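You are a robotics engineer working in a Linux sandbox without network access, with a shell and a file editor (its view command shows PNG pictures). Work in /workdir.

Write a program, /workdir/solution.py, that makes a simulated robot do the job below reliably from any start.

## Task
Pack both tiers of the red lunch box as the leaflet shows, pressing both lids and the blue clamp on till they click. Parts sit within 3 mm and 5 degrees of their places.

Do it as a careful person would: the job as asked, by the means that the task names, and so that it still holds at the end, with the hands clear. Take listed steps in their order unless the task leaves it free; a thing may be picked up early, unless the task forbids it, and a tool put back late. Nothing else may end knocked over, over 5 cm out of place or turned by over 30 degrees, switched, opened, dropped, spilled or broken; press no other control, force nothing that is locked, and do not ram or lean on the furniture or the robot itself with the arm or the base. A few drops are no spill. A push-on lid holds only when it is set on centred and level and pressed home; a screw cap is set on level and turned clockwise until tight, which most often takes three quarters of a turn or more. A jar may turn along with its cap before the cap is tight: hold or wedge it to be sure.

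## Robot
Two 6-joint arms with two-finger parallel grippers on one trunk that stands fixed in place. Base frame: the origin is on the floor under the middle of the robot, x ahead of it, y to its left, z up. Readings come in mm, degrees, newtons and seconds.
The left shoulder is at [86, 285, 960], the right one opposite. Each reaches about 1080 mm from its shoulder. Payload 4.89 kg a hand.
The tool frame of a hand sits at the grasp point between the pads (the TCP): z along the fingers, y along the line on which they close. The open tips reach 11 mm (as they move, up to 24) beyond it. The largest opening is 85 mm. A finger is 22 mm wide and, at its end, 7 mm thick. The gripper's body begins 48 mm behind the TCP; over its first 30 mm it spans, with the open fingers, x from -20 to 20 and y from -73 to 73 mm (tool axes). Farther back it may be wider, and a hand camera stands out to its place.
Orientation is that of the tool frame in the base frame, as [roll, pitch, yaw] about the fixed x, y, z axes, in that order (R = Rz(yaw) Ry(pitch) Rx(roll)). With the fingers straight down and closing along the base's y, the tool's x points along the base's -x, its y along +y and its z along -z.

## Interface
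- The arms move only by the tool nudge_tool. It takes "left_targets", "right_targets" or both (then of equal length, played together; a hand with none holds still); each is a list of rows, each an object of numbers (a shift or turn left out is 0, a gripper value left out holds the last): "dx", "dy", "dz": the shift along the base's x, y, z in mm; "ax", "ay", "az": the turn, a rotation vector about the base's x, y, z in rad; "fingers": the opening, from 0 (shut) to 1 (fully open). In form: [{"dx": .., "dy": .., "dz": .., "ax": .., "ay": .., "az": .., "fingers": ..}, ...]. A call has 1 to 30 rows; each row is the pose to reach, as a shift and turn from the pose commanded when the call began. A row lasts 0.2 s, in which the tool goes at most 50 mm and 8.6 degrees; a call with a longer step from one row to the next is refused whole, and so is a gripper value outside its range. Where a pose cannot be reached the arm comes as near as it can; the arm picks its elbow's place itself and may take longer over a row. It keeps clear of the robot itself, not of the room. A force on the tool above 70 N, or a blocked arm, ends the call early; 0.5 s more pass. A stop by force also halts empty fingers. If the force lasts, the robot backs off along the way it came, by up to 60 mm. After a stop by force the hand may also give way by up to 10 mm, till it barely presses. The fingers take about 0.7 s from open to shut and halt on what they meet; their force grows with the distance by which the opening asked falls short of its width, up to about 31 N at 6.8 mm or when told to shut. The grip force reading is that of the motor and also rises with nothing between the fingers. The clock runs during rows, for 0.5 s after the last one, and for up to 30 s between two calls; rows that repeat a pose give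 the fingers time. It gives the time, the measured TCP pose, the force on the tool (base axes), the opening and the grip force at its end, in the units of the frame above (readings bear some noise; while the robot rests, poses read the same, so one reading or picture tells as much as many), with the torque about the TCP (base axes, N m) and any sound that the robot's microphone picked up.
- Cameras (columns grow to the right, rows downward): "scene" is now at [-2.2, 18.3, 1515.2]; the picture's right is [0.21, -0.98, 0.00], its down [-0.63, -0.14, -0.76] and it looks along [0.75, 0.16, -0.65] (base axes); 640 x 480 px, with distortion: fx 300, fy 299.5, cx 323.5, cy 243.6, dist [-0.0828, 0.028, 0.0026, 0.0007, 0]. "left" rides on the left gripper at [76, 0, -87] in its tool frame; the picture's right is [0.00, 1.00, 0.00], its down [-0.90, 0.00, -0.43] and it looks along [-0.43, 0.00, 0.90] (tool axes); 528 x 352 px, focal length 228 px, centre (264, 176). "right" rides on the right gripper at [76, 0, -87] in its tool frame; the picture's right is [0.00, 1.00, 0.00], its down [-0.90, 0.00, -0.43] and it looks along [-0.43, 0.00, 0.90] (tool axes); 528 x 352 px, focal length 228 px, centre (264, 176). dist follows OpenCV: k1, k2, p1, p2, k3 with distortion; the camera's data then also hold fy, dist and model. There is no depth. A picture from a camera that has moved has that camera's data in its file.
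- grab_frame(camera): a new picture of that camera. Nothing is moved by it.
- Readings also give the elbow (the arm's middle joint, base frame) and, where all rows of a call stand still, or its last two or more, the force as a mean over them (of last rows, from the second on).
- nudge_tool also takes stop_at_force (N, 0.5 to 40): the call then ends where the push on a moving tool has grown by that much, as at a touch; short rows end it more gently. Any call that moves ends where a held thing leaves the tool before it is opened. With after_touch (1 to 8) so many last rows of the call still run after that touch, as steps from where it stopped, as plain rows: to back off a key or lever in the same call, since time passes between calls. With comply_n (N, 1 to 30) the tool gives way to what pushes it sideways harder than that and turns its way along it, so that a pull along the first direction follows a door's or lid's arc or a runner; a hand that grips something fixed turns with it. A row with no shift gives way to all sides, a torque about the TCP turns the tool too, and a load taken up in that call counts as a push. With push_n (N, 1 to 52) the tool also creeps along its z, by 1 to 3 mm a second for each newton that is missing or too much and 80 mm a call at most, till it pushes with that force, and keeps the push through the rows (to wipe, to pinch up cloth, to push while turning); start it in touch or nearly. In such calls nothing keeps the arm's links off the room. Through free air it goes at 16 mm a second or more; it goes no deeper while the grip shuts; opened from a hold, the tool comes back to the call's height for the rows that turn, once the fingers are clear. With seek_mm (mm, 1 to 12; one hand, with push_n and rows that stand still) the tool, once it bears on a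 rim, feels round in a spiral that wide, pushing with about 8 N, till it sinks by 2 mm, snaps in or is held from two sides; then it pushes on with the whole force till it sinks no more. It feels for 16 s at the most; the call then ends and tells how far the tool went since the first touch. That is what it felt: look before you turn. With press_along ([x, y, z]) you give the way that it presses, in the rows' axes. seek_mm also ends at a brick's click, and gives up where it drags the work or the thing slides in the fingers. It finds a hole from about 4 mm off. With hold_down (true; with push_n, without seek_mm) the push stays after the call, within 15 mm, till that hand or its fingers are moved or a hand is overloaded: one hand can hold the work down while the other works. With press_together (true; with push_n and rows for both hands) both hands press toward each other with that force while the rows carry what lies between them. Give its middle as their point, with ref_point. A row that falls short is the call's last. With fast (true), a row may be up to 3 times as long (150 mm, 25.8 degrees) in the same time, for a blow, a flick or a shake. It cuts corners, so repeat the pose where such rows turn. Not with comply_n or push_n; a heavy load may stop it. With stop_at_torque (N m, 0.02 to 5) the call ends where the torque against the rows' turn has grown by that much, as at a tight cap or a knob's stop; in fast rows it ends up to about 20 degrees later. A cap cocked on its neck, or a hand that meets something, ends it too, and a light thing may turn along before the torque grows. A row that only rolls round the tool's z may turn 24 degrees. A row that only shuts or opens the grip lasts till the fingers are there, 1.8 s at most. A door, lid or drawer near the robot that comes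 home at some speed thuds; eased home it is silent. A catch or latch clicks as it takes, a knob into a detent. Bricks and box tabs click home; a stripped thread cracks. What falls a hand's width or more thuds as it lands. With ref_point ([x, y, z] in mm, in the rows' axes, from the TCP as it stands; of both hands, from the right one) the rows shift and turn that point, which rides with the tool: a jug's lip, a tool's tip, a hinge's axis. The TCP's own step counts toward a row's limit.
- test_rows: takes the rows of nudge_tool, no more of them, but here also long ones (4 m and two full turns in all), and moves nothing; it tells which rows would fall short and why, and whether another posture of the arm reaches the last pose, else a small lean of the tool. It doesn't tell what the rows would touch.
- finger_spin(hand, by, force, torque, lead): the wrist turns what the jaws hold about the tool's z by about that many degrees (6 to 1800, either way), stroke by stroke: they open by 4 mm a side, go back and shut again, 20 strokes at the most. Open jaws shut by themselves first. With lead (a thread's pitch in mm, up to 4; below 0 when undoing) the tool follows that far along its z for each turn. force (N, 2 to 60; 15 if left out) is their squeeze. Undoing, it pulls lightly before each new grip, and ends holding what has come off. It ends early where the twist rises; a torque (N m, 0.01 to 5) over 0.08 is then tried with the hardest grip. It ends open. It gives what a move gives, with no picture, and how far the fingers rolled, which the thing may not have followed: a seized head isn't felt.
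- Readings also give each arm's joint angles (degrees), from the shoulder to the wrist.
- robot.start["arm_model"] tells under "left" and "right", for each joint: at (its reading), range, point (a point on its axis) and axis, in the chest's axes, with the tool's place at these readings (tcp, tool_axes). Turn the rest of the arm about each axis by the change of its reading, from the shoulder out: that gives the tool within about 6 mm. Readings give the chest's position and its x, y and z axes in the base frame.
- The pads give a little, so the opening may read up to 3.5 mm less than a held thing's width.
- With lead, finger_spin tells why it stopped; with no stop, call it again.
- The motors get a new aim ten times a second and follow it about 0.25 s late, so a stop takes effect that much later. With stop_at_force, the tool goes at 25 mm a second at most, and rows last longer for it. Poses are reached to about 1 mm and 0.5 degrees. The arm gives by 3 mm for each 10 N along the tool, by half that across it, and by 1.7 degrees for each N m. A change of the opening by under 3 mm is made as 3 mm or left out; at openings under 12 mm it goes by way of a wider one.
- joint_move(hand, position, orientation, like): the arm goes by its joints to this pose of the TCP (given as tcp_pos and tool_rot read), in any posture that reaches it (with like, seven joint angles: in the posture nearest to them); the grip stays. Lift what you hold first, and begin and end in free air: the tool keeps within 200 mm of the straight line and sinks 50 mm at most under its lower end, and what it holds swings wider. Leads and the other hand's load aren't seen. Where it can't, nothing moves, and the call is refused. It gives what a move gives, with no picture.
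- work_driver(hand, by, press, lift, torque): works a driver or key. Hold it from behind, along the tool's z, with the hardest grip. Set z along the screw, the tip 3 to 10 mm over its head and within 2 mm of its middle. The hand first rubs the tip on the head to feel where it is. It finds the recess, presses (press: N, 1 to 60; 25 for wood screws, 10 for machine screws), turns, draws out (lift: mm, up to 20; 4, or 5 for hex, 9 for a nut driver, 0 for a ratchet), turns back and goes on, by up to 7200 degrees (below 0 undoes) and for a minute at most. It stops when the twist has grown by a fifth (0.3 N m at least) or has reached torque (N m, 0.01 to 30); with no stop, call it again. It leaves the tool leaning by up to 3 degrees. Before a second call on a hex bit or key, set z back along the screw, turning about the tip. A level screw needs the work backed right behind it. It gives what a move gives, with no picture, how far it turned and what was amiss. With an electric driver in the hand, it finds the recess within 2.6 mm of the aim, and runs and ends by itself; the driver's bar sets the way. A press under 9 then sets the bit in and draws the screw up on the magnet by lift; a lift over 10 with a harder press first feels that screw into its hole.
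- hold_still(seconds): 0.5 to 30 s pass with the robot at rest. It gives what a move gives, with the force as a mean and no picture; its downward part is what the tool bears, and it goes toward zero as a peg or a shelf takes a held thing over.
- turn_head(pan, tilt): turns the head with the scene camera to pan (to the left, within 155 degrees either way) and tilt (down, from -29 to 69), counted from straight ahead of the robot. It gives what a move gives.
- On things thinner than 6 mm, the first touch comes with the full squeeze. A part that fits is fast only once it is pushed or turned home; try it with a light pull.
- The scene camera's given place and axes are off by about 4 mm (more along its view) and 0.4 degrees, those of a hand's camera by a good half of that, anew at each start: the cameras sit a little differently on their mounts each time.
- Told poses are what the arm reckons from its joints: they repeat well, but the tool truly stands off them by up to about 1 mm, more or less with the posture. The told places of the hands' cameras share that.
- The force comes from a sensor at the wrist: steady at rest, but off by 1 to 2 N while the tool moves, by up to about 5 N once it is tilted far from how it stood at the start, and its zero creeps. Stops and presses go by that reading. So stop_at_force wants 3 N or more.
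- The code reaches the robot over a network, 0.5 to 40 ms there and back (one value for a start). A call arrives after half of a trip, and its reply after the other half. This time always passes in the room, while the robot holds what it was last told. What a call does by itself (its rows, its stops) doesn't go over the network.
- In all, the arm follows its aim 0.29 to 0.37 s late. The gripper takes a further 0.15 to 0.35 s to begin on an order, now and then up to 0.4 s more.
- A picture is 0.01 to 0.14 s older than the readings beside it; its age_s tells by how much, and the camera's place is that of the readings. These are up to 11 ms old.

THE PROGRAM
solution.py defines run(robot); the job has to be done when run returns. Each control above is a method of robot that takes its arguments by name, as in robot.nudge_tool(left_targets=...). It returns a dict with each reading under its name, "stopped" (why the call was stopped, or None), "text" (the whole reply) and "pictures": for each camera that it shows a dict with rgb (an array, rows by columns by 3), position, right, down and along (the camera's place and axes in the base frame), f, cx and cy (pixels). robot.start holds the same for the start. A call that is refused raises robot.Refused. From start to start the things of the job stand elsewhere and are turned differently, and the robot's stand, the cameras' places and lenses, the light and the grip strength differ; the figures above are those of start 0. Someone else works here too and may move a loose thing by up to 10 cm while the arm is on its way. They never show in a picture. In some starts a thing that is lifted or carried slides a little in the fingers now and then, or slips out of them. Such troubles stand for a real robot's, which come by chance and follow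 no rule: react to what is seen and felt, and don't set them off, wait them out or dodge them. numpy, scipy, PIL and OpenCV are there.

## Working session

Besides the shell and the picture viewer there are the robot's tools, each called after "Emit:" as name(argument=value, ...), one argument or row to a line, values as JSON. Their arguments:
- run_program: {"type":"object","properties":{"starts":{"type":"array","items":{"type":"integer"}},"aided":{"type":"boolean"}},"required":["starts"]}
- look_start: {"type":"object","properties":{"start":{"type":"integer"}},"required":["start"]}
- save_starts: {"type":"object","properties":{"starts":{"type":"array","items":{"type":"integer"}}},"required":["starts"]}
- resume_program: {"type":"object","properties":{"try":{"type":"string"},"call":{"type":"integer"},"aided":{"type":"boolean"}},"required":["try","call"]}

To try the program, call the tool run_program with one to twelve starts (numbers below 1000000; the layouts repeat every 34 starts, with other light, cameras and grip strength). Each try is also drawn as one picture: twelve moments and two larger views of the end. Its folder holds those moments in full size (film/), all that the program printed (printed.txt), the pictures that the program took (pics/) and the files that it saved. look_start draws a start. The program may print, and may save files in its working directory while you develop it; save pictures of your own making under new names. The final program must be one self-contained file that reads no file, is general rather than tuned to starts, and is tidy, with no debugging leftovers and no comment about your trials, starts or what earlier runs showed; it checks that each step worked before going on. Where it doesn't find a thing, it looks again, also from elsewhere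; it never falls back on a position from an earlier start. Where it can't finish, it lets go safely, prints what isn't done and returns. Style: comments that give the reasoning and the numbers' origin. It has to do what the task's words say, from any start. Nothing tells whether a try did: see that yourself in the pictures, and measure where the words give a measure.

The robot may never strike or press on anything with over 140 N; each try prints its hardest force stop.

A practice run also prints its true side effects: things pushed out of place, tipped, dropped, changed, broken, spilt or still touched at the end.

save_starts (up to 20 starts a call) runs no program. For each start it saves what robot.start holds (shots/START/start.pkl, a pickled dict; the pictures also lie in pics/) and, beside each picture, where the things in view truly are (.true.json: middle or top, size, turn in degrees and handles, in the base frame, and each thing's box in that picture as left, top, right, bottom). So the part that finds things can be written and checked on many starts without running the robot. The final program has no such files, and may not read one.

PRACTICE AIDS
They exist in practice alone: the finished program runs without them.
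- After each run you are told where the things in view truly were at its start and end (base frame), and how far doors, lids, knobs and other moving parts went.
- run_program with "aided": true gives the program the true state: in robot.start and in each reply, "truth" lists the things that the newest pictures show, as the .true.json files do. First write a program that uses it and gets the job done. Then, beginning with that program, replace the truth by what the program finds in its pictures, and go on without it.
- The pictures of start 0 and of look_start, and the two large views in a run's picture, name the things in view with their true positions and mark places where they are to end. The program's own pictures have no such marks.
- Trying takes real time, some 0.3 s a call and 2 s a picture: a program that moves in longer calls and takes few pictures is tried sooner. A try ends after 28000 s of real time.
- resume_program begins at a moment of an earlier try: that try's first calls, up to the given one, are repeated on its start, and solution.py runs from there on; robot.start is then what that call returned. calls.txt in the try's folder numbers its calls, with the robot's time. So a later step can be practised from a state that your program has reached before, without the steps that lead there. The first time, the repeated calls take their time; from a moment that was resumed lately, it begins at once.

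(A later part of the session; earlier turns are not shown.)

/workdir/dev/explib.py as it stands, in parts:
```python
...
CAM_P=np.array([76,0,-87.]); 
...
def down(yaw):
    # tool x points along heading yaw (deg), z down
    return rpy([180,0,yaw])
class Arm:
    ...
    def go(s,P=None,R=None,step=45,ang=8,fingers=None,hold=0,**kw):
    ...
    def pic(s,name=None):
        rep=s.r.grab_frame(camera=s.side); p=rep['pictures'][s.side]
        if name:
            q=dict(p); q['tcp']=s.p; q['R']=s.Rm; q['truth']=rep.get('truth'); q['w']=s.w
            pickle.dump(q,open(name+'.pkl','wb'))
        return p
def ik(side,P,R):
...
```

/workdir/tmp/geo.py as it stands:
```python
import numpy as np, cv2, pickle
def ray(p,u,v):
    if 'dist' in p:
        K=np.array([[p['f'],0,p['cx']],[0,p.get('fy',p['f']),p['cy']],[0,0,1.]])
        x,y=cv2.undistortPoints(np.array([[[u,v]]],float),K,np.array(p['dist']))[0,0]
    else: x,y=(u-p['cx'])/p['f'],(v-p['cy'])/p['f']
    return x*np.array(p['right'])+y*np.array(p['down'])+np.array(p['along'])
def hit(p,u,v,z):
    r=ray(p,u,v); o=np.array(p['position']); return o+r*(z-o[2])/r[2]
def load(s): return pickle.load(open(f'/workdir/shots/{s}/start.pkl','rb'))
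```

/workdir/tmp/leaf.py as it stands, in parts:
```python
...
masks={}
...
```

View /workdir/tmp/a.png

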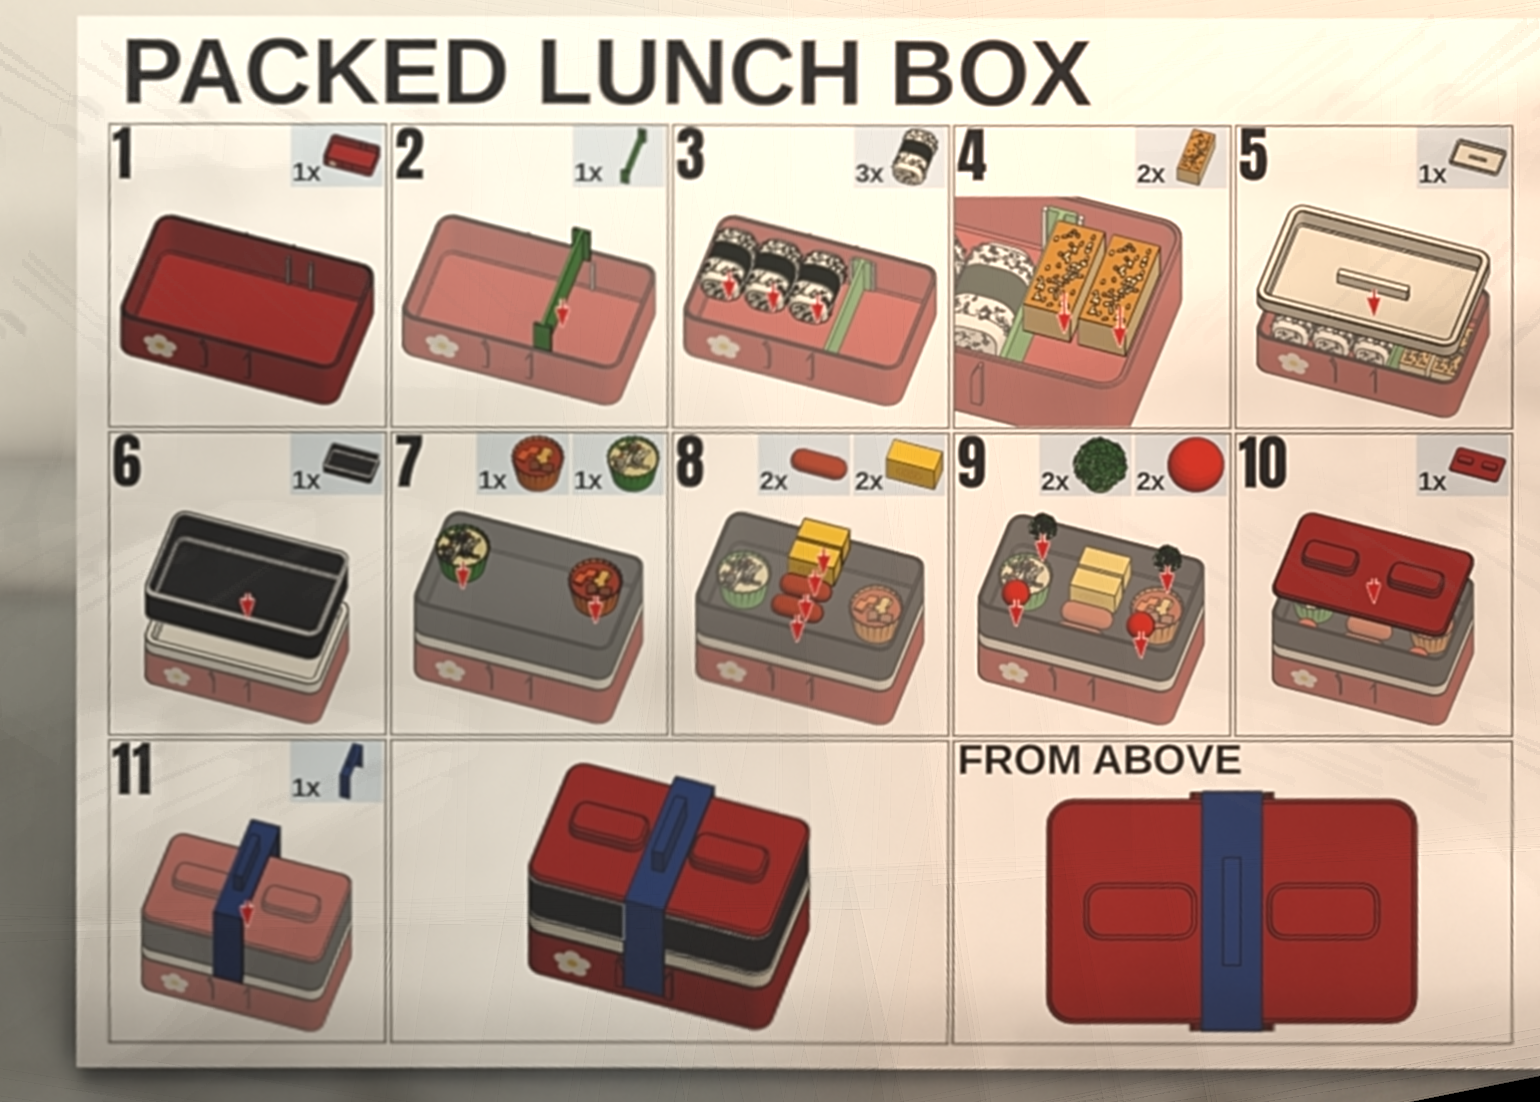

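```bash
cd /workdir; cat > tmp/leaf3.py <<'E'
import sys; sys.path.insert(0,'tmp')
from leaf import *
Hs=pickle.load(open('tmp/leafH.pkl','rb'))
S=10
def panel(x0,y0,w=84,h=90):
    T=np.array([[1/S,0,x0],[0,1/S,y0],[0,0,1]]); sz=(w*S,h*S)
    L=[]
    for i,(f,p) in enumerate(zip(fs,ps)):
        hh=Hs[i]@T; mk=masks['left' if 'left' in f else 'right']
        m=cv2.warpPerspective(mk,hh,sz,flags=cv2.WARP_INVERSE_MAP)
        if m.mean()<.6: continue
        L.append([hh,p['rgb'].astype(np.float32),mk,m.mean()])
    def warp(im,hh): return cv2.warpPerspective(im,hh,sz,flags=cv2.WARP_INVERSE_MAP|cv2.INTER_CUBIC)
    def avg(ims):
        acc=0;wt=0
        for im,(hh,_,mk,_) in zip(ims,L):
            m=cv2.GaussianBlur(cv2.erode(cv2.warpPerspective(mk,hh,sz,flags=cv2.WARP_INVERSE_MAP),np.ones((25,25))).astype(np.float32),(0,0),5)[...,None]
            acc=acc+warp(im,hh)*m; wt=wt+m
        return acc/np.maximum(wt,1e-3)
    ref=avg([l[1] for l in L])
    for l in L:
        m=cv2.warpPerspective(l[2],l[0],sz,flags=cv2.WARP_INVERSE_MAP)
        a=cv2.resize(ref.mean(2),None,fx=.5,fy=.5,interpolation=cv2.INTER_AREA); b=cv2.resize(warp(l[1],l[0]).mean(2),None,fx=.5,fy=.5,interpolation=cv2.INTER_AREA)
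        hp=lambda z:z-cv2.GaussianBlur(z,(0,0),10)
        try:
            _,W=cv2.findTransformECC(hp(a),hp(b),np.eye(2,3,dtype=np.float32),cv2.MOTION_AFFINE,(3,30,1e-5),cv2.erode(m[::2,::2].copy(),np.ones((25,25))),3)
            W=np.vstack([W,[0,0,1]]); W[:2,2]*=2; l[0]=l[0]@W
        except Exception as e: pass
    ref=avg([l[1] for l in L])
    # Richardson-Lucy sharpening
    est=ref+1; G=lambda z:cv2.GaussianBlur(z,(0,0),3.0)
    for k in range(12): est=est*G((ref+1)/np.maximum(G(est),1))
    white=np.percentile(est.reshape(-1,3),85,axis=0)
    print(len(L))
    return np.clip((np.clip(est/white,0,2))**.8*245,0,255).astype(np.uint8)
for n in range(1,12):
    r,c=divmod(n-1,5)
    cv2.imwrite(f'tmp/panel{n}.png',panel(29+80.4*c,34+88*r)[:,:,::-1])
cv2.imwrite(f'tmp/panel12.png',panel(29+80.4+30,34+88*2,100)[:,:,::-1])
cv2.imwrite(f'tmp/panel13.png',panel(29+80.4*3+20,34+88*2,120)[:,:,::-1])
E
python3 tmp/leaf3.py; cd tmp; python3 -c "
import cv2,numpy as np
cv2.imwrite('a.png',np.vstack([np.hstack([cv2.imread(f'panel{n}.png')[100:] for n in r]) for r in [(2,3),(4,5)]]))
cv2.imwrite('b.png',np.vstack([np.hstack([cv2.imread(f'panel{n}.png')[100:] for n in r]) for r in [(7,8),(9,10)]]))"
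```

```text
25
27
22
30
21
27
26
18
27
21
15
9
15
```

View /workdir/tmp/a.png

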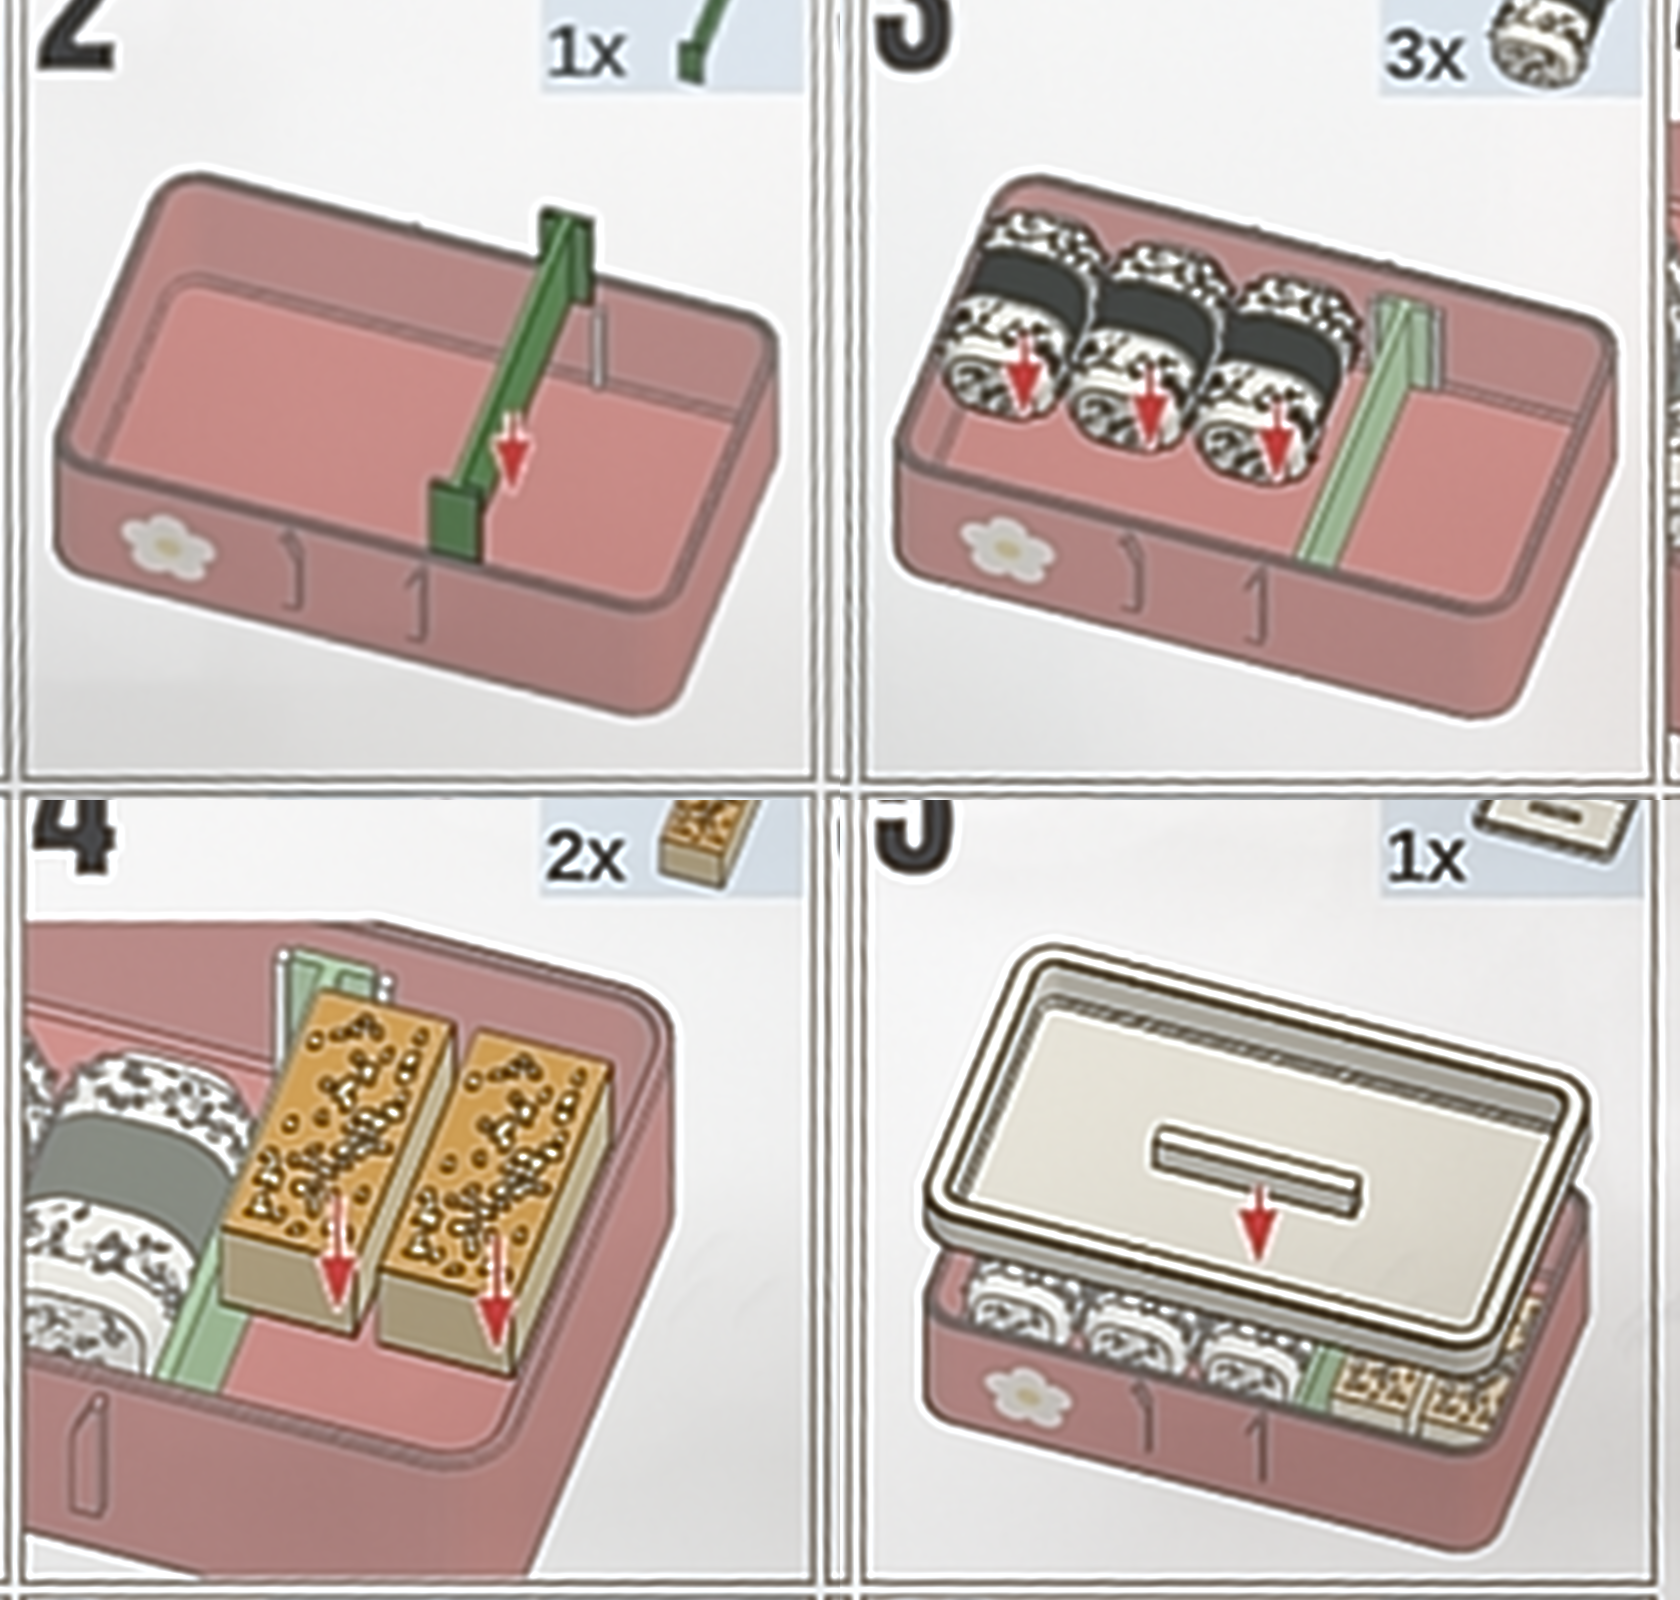

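View /workdir/tmp/b.png

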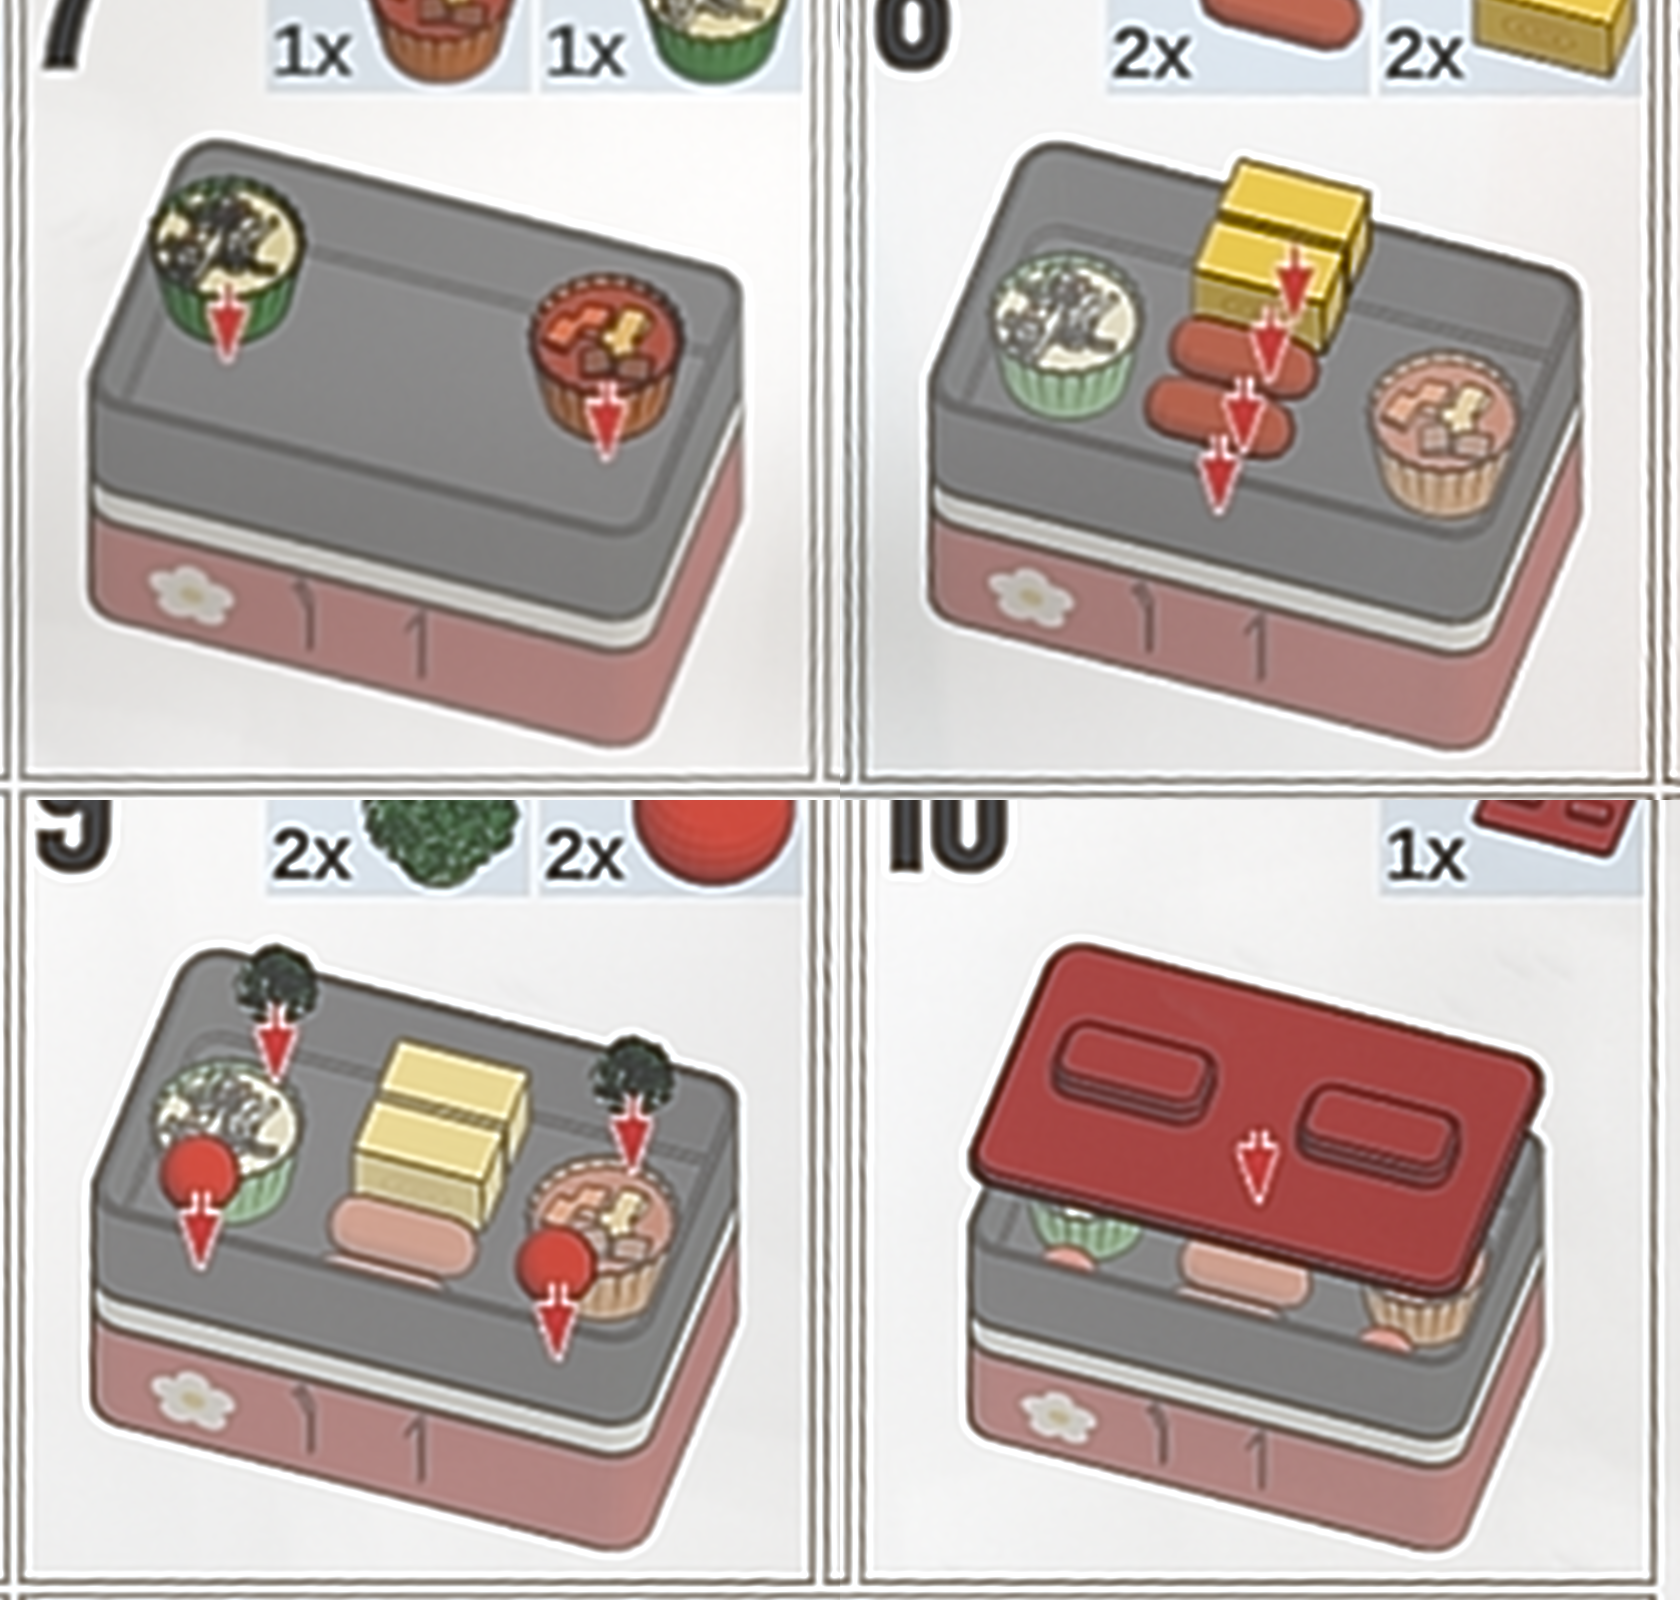

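```bash
cd /workdir; cat > tmp/leaf4.py <<'E'
import cv2,numpy as np,pickle
from scipy.optimize import minimize
from scipy.ndimage import map_coordinates
def rr(L,W,r,z,n=8):
    o=[]
    for sx,sy,a0 in [(1,1,0),(-1,1,90),(-1,-1,180),(1,-1,270)]:
        for a in np.radians(np.linspace(a0,a0+90,n)): o.append([sx*(L/2-r)+r*np.cos(a),sy*(W/2-r)+r*np.sin(a),z])
    return np.array(o)
def proj(X,q):
    u0,v0,s,a,e=q[:5]; a=np.radians(a); e=np.radians(e); X=np.array(X,float)
    return np.stack([u0+s*(X[...,0]*np.cos(a)+X[...,1]*np.sin(a)), v0+s*((X[...,0]*np.sin(a)-X[...,1]*np.cos(a))*np.sin(e)-X[...,2]*np.cos(e))],-1)
def hull(P,n=300):
    h=cv2.convexHull(P.astype(np.float32))[:,0].astype(float); h=np.vstack([h,h[:1]])
    d=np.r_[0,np.cumsum(np.linalg.norm(np.diff(h,axis=0),axis=1))]; t=np.linspace(0,d[-1],n)
    return np.c_[np.interp(t,d,h[:,0]),np.interp(t,d,h[:,1])]
if __name__=='__main__':
  out={}
  for n,q0 in [(1,[415,590,3.85,18,52,12,46]),(2,[415,600,3.85,18,52,12,46]),(3,[415,600,3.85,18,52,12,46]),(7,[415,640,3.5,18,52,12,90]),(8,[415,640,3.5,18,52,12,90]),(9,[415,645,3.5,18,52,12,90])]:
    g=cv2.imread(f'tmp/panel{n}.png').astype(float)[:,:,2]
    q=np.array(q0,float)
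    for sg in [10,5,2.5]:
        G=cv2.GaussianBlur(g,(0,0),sg)-cv2.GaussianBlur(g,(0,0),sg*1.6)
        if n==1: G=-np.hypot(*np.gradient(cv2.GaussianBlur(g,(0,0),sg)))
        def f(q):
            h=hull(proj(np.vstack([rr(172,104,q[5],0),rr(172,104,q[5],q[6])]),q))
            return map_coordinates(G,[h[:,1],h[:,0]],order=1).mean()
        q=minimize(f,q,method='Nelder-Mead',options=dict(maxiter=3000,xatol=1e-3,initial_simplex=np.vstack([q,q+np.diag([5,5,.05,.5,1,1,2])]))).x
    print(n,q.round(2)); out[n]=q
E
python3 tmp/leaf4.py
```

```text
1 [415.27 597.18   3.83  18.1   51.91  12.09  45.01]
2 [416.16 595.7    3.79  18.06  51.97  11.67  43.66]
3 [415.49 598.51   3.78  18.14  51.97  11.92  43.95]
7 [415.36 649.18   3.41  18.1   51.6   11.37  99.34]
8 [414.82 650.78   3.41  18.13  52.17  11.48  99.68]
9 [414.55 655.03   3.38  18.1   51.54  11.44  99.66]
```

```bash
cd /workdir/tmp; python3 -c "
from geo import *
d=load(28); p=d['pictures']['scene']
print(hit(p,178,278,740),hit(p,140,236,740),hit(p,205,208,730),hit(p,238,206,730), hit(p,465,274,742),hit(p,446,288,742))
"
cd ..; cat >> dev/explib.py <<'E'
def look_pose(side,T,dist,head,pitch):
    # camera axis has heading `head`, and is `pitch` deg off vertical
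    R=Rot.from_euler('z',head,degrees=True).as_matrix()@Rot.from_euler('y',-(pitch-25.5),degrees=True).as_matrix()@down(180)
    al=R@np.array([-0.4305,0,0.9026])
    return np.array(T,float)-al*dist-R@CAM_P,R
def okpose(side,P,R):
    k=ik(side,P,R); return k['D']<810 and abs(k['q7'])<168 and k['J4'][2]>880
def safe_go(A,P,R,zs=930):
    # up, across (rolling the way the wrist allows), down
    def lim(P,R):
        P=P.copy()
        while ik(A.side,P,R)['D']>805: P[0]-=5
        return P
    A.go(lim(np.array([A.P[0],A.P[1],max(zs,A.P[2])]),A.R))
    q0=ik(A.side,A.P,A.R)['q7']; q1=ik(A.side,P,R)['q7']
    P1=lim(np.array([P[0],P[1],max(zs,P[2])]),R)
    if abs(q0-q1)>120:
        sg=1 if A.side=='left' else -1
        Rm=A.R@Rot.from_euler('z',-sg*(q1-q0)/2,degrees=True).as_matrix()
        A.go(lim((A.P+P1)/2,Rm),Rm)
    A.go(P1,R); return A.go(P,R,hold=1,step=35)
E
cat dev/explib.py > solution.py; cat >> solution.py <<'E'
def run(robot):
    L=Arm(robot,'left'); Rr=Arm(robot,'right')
    Rr.go([550,-450,1050])
    J=[(L,'white',[640,405,738],190),(L,'red',[805,575,738],190),(L,'clamp',[950,355,790],200),(L,'tier',[815,330,760],210),(L,'box',[877,95,760],210),(L,'div',[708,102,747],165),(L,'salad',[605,66,743],160),
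       (Rr,'roll',[710,-85,757],160),(Rr,'saus',[783,-214,751],150),(Rr,'stew',[678,-342,755],155),(Rr,'broc',[615,-385,742],150),(Rr,'tom',[810,-370,748],155)]
    last=L
    for A,name,T,d in J:
        if A is not last: safe_go(last,np.array([550,450,1050.]),down(180)); last=A
        for head,pitch in [(-100,25),(-20,5),(-20,30),(0,55),(70,50),(80,25),(130,25)]:
            if A is Rr: head=-head
            P,R=look_pose(A.side,T,d,head,pitch)
            if not okpose(A.side,P,R) or P[2]<(870 if name=='clamp' else 805): print('skip',name,head,pitch); continue
            safe_go(A,P,R,900); A.pic(f'{name}_{head}_{pitch}')
E
```

```text
[637.08955154 399.39265381 740.        ] [809.35946446 570.54692518 740.        ] [956.87092122 397.63753271 730.        ] [965.64682068 284.6625607  730.        ] [ 643.02269575 -403.17314595  742.        ] [ 594.30501987 -336.65006862  742.        ]
```

Emit:
run_program(
  starts=[28],
  aided=true,
)

```text
start 28: the program ran to its end; ended at 275 s after 211 calls; force stops 0; side effects: none; picture: runs/006_start28/film.png
truly, at the start (base frame, mm): lunch box middle [877.0, 95.0, 753.0], turned 52.0 degrees; box divider middle [708.0, 102.0, 747.0], turned 119.0 degrees; side dish tier middle [815.0, 330.0, 753.0], turned 172.0 degrees; rice roll middle [894.0, -53.0, 757.0], turned 98.0 degrees; rice roll middle [698.0, -105.0, 757.0], turned 84.0 degrees; rice roll middle [953.0, -113.0, 745.0], turned -102.0 degrees; sesame toast finger middle [772.0, -113.0, 752.0], turned 107.0 degrees; sesame toast finger middle [852.0, -395.0, 740.0], turned 81.0 degrees; salad cup middle [605.0, 66.0, 743.0], turned -1.0 degrees; stew cup middle [678.0, -342.0, 755.0], turned -63.0 degrees; omelette slice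 middle [719.0, -39.0, 754.0], turned -174.0 degrees; omelette slice middle [834.0, -319.0, 754.0], turned -16.0 degrees; small sausage middle [602.0, -49.0, 739.0], turned 95.0 degrees; small sausage middle [783.0, -214.0, 751.0], turned -112.0 degrees; cherry tomato middle [903.0, -222.0, 753.0], turned -111.0 degrees; cherry tomato middle [755.0, -389.0, 741.0], turned 72.0 degrees
truly, at the end (base frame, mm): lunch box middle [877.0, 95.0, 753.0], turned 52.0 degrees; box divider middle [708.0, 102.0, 747.0], turned 119.0 degrees; side dish tier middle [815.0, 330.0, 753.0], turned 172.0 degrees; rice roll middle [894.0, -53.0, 757.0], turned 98.0 degrees; rice roll middle [698.0, -105.0, 757.0], turned 84.0 degrees; rice roll middle [953.0, -113.0, 745.0], turned -102.0 degrees; sesame toast finger middle [772.0, -113.0, 752.0], turned 107.0 degrees; sesame toast finger middle [852.0, -395.0, 740.0], turned 81.0 degrees; salad cup middle [605.0, 66.0, 743.0], turned -1.0 degrees; stew cup middle [678.0, -342.0, 755.0], turned -63.0 degrees; omelette slice middle [719.0, -39.0, 754.0], turned -174.0 degrees; omelette slice middle [834.0, -319.0, 754.0], turned -16.0 degrees; small sausage middle [602.0, -49.0, 739.0], turned 95.0 degrees; small sausage middle [783.0, -214.0, 751.0], turned -112.0 degrees; cherry tomato middle [903.0, -222.0, 753.0], turned -111.0 degrees; cherry tomato middle [755.0, -389.0, 741.0], turned 72.0 degrees
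skip clamp -20 5
skip clamp 0 55
skip box -20 5
skip div -20 5
skip div 0 55
skip salad -100 25
skip salad -20 5
skip salad -20 30
skip salad 0 55
skip salad 70 50
skip salad 80 25
skip salad 130 25
skip saus 100 25
skip saus 20 5
skip saus 20 30
skip saus 0 55
skip saus -70 50
skip saus -80 25
skip saus -130 25
skip stew 20 5
skip broc 100 25
skip broc 20 5
skip broc 20 30
skip broc 0 55
skip broc -70 50
skip broc -80 25
skip broc -130 25
skip tom 100 25
skip tom 20 5
skip tom 20 30
skip tom 0 55
skip tom -70 50
skip tom -80 25
skip tom -130 25
```

```bash
cd /workdir; ls runs/006_start28/*.pkl | xargs -n1 basename | tr '\n' ' '
```

```text
box_-100_25.pkl box_-20_30.pkl box_0_55.pkl box_130_25.pkl box_70_50.pkl box_80_25.pkl clamp_-100_25.pkl clamp_-20_30.pkl clamp_130_25.pkl clamp_70_50.pkl clamp_80_25.pkl div_-100_25.pkl div_-20_30.pkl div_130_25.pkl div_70_50.pkl div_80_25.pkl red_-100_25.pkl red_-20_30.pkl red_-20_5.pkl red_0_55.pkl red_130_25.pkl red_70_50.pkl red_80_25.pkl roll_-130_25.pkl roll_-70_50.pkl roll_-80_25.pkl roll_0_55.pkl roll_100_25.pkl roll_20_30.pkl roll_20_5.pkl stew_-130_25.pkl stew_-70_50.pkl stew_-80_25.pkl stew_0_55.pkl stew_100_25.pkl stew_20_30.pkl tier_-100_25.pkl tier_-20_30.pkl tier_-20_5.pkl tier_0_55.pkl tier_130_25.pkl tier_70_50.pkl tier_80_25.pkl white_-100_25.pkl white_-20_30.pkl white_-20_5.pkl white_0_55.pkl white_130_25.pkl white_70_50.pkl white_80_25.pkl 
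```

```bash
cd /workdir; cat > tmp/show.py <<'E'
import pickle,cv2,numpy as np,glob,sys
def show(files,out,cols=3,scale=1.0,crop=None,gamma=1.0):
    ims=[]
    for f in files:
        im=pickle.load(open(f,'rb'))['rgb'] if f.endswith('pkl') else cv2.imread(f)[:,:,::-1]
        if crop: im=im[crop[1]:crop[3],crop[0]:crop[2]]
        im=(255*(im/255.)**gamma).astype(np.uint8)
        im=cv2.resize(im,None,fx=scale,fy=scale,interpolation=cv2.INTER_CUBIC)
        cv2.putText(im,f.split('/')[-1][:-4],(4,14),0,.5,(255,255,0),1); ims.append(im)
    while len(ims)%cols: ims.append(ims[0]*0)
    cv2.imwrite(out,np.vstack([np.hstack(ims[i:i+cols]) for i in range(0,len(ims),cols)])[:,:,::-1])
E
cd tmp; python3 -c "
from show import *
d='../runs/006_start28/'
g=lambda n:sorted(glob.glob(d+n+'_*.pkl'))
show(g('white')[:6]+g('red')[:6],'a.png',3,1.3,(64,20,464,320),.8)
show(g('clamp')[:5]+g('tier')[:7],'b.png',3,1.3,(64,20,464,320),.7)
show(g('box')[:6]+g('div')[:6],'c.png',3,1.3,(64,20,464,320),.8)
show(g('roll')[:6]+g('stew')[:6],'d.png',3,1.3,(64,20,464,320),1)
"
```

```text
(no output)
```

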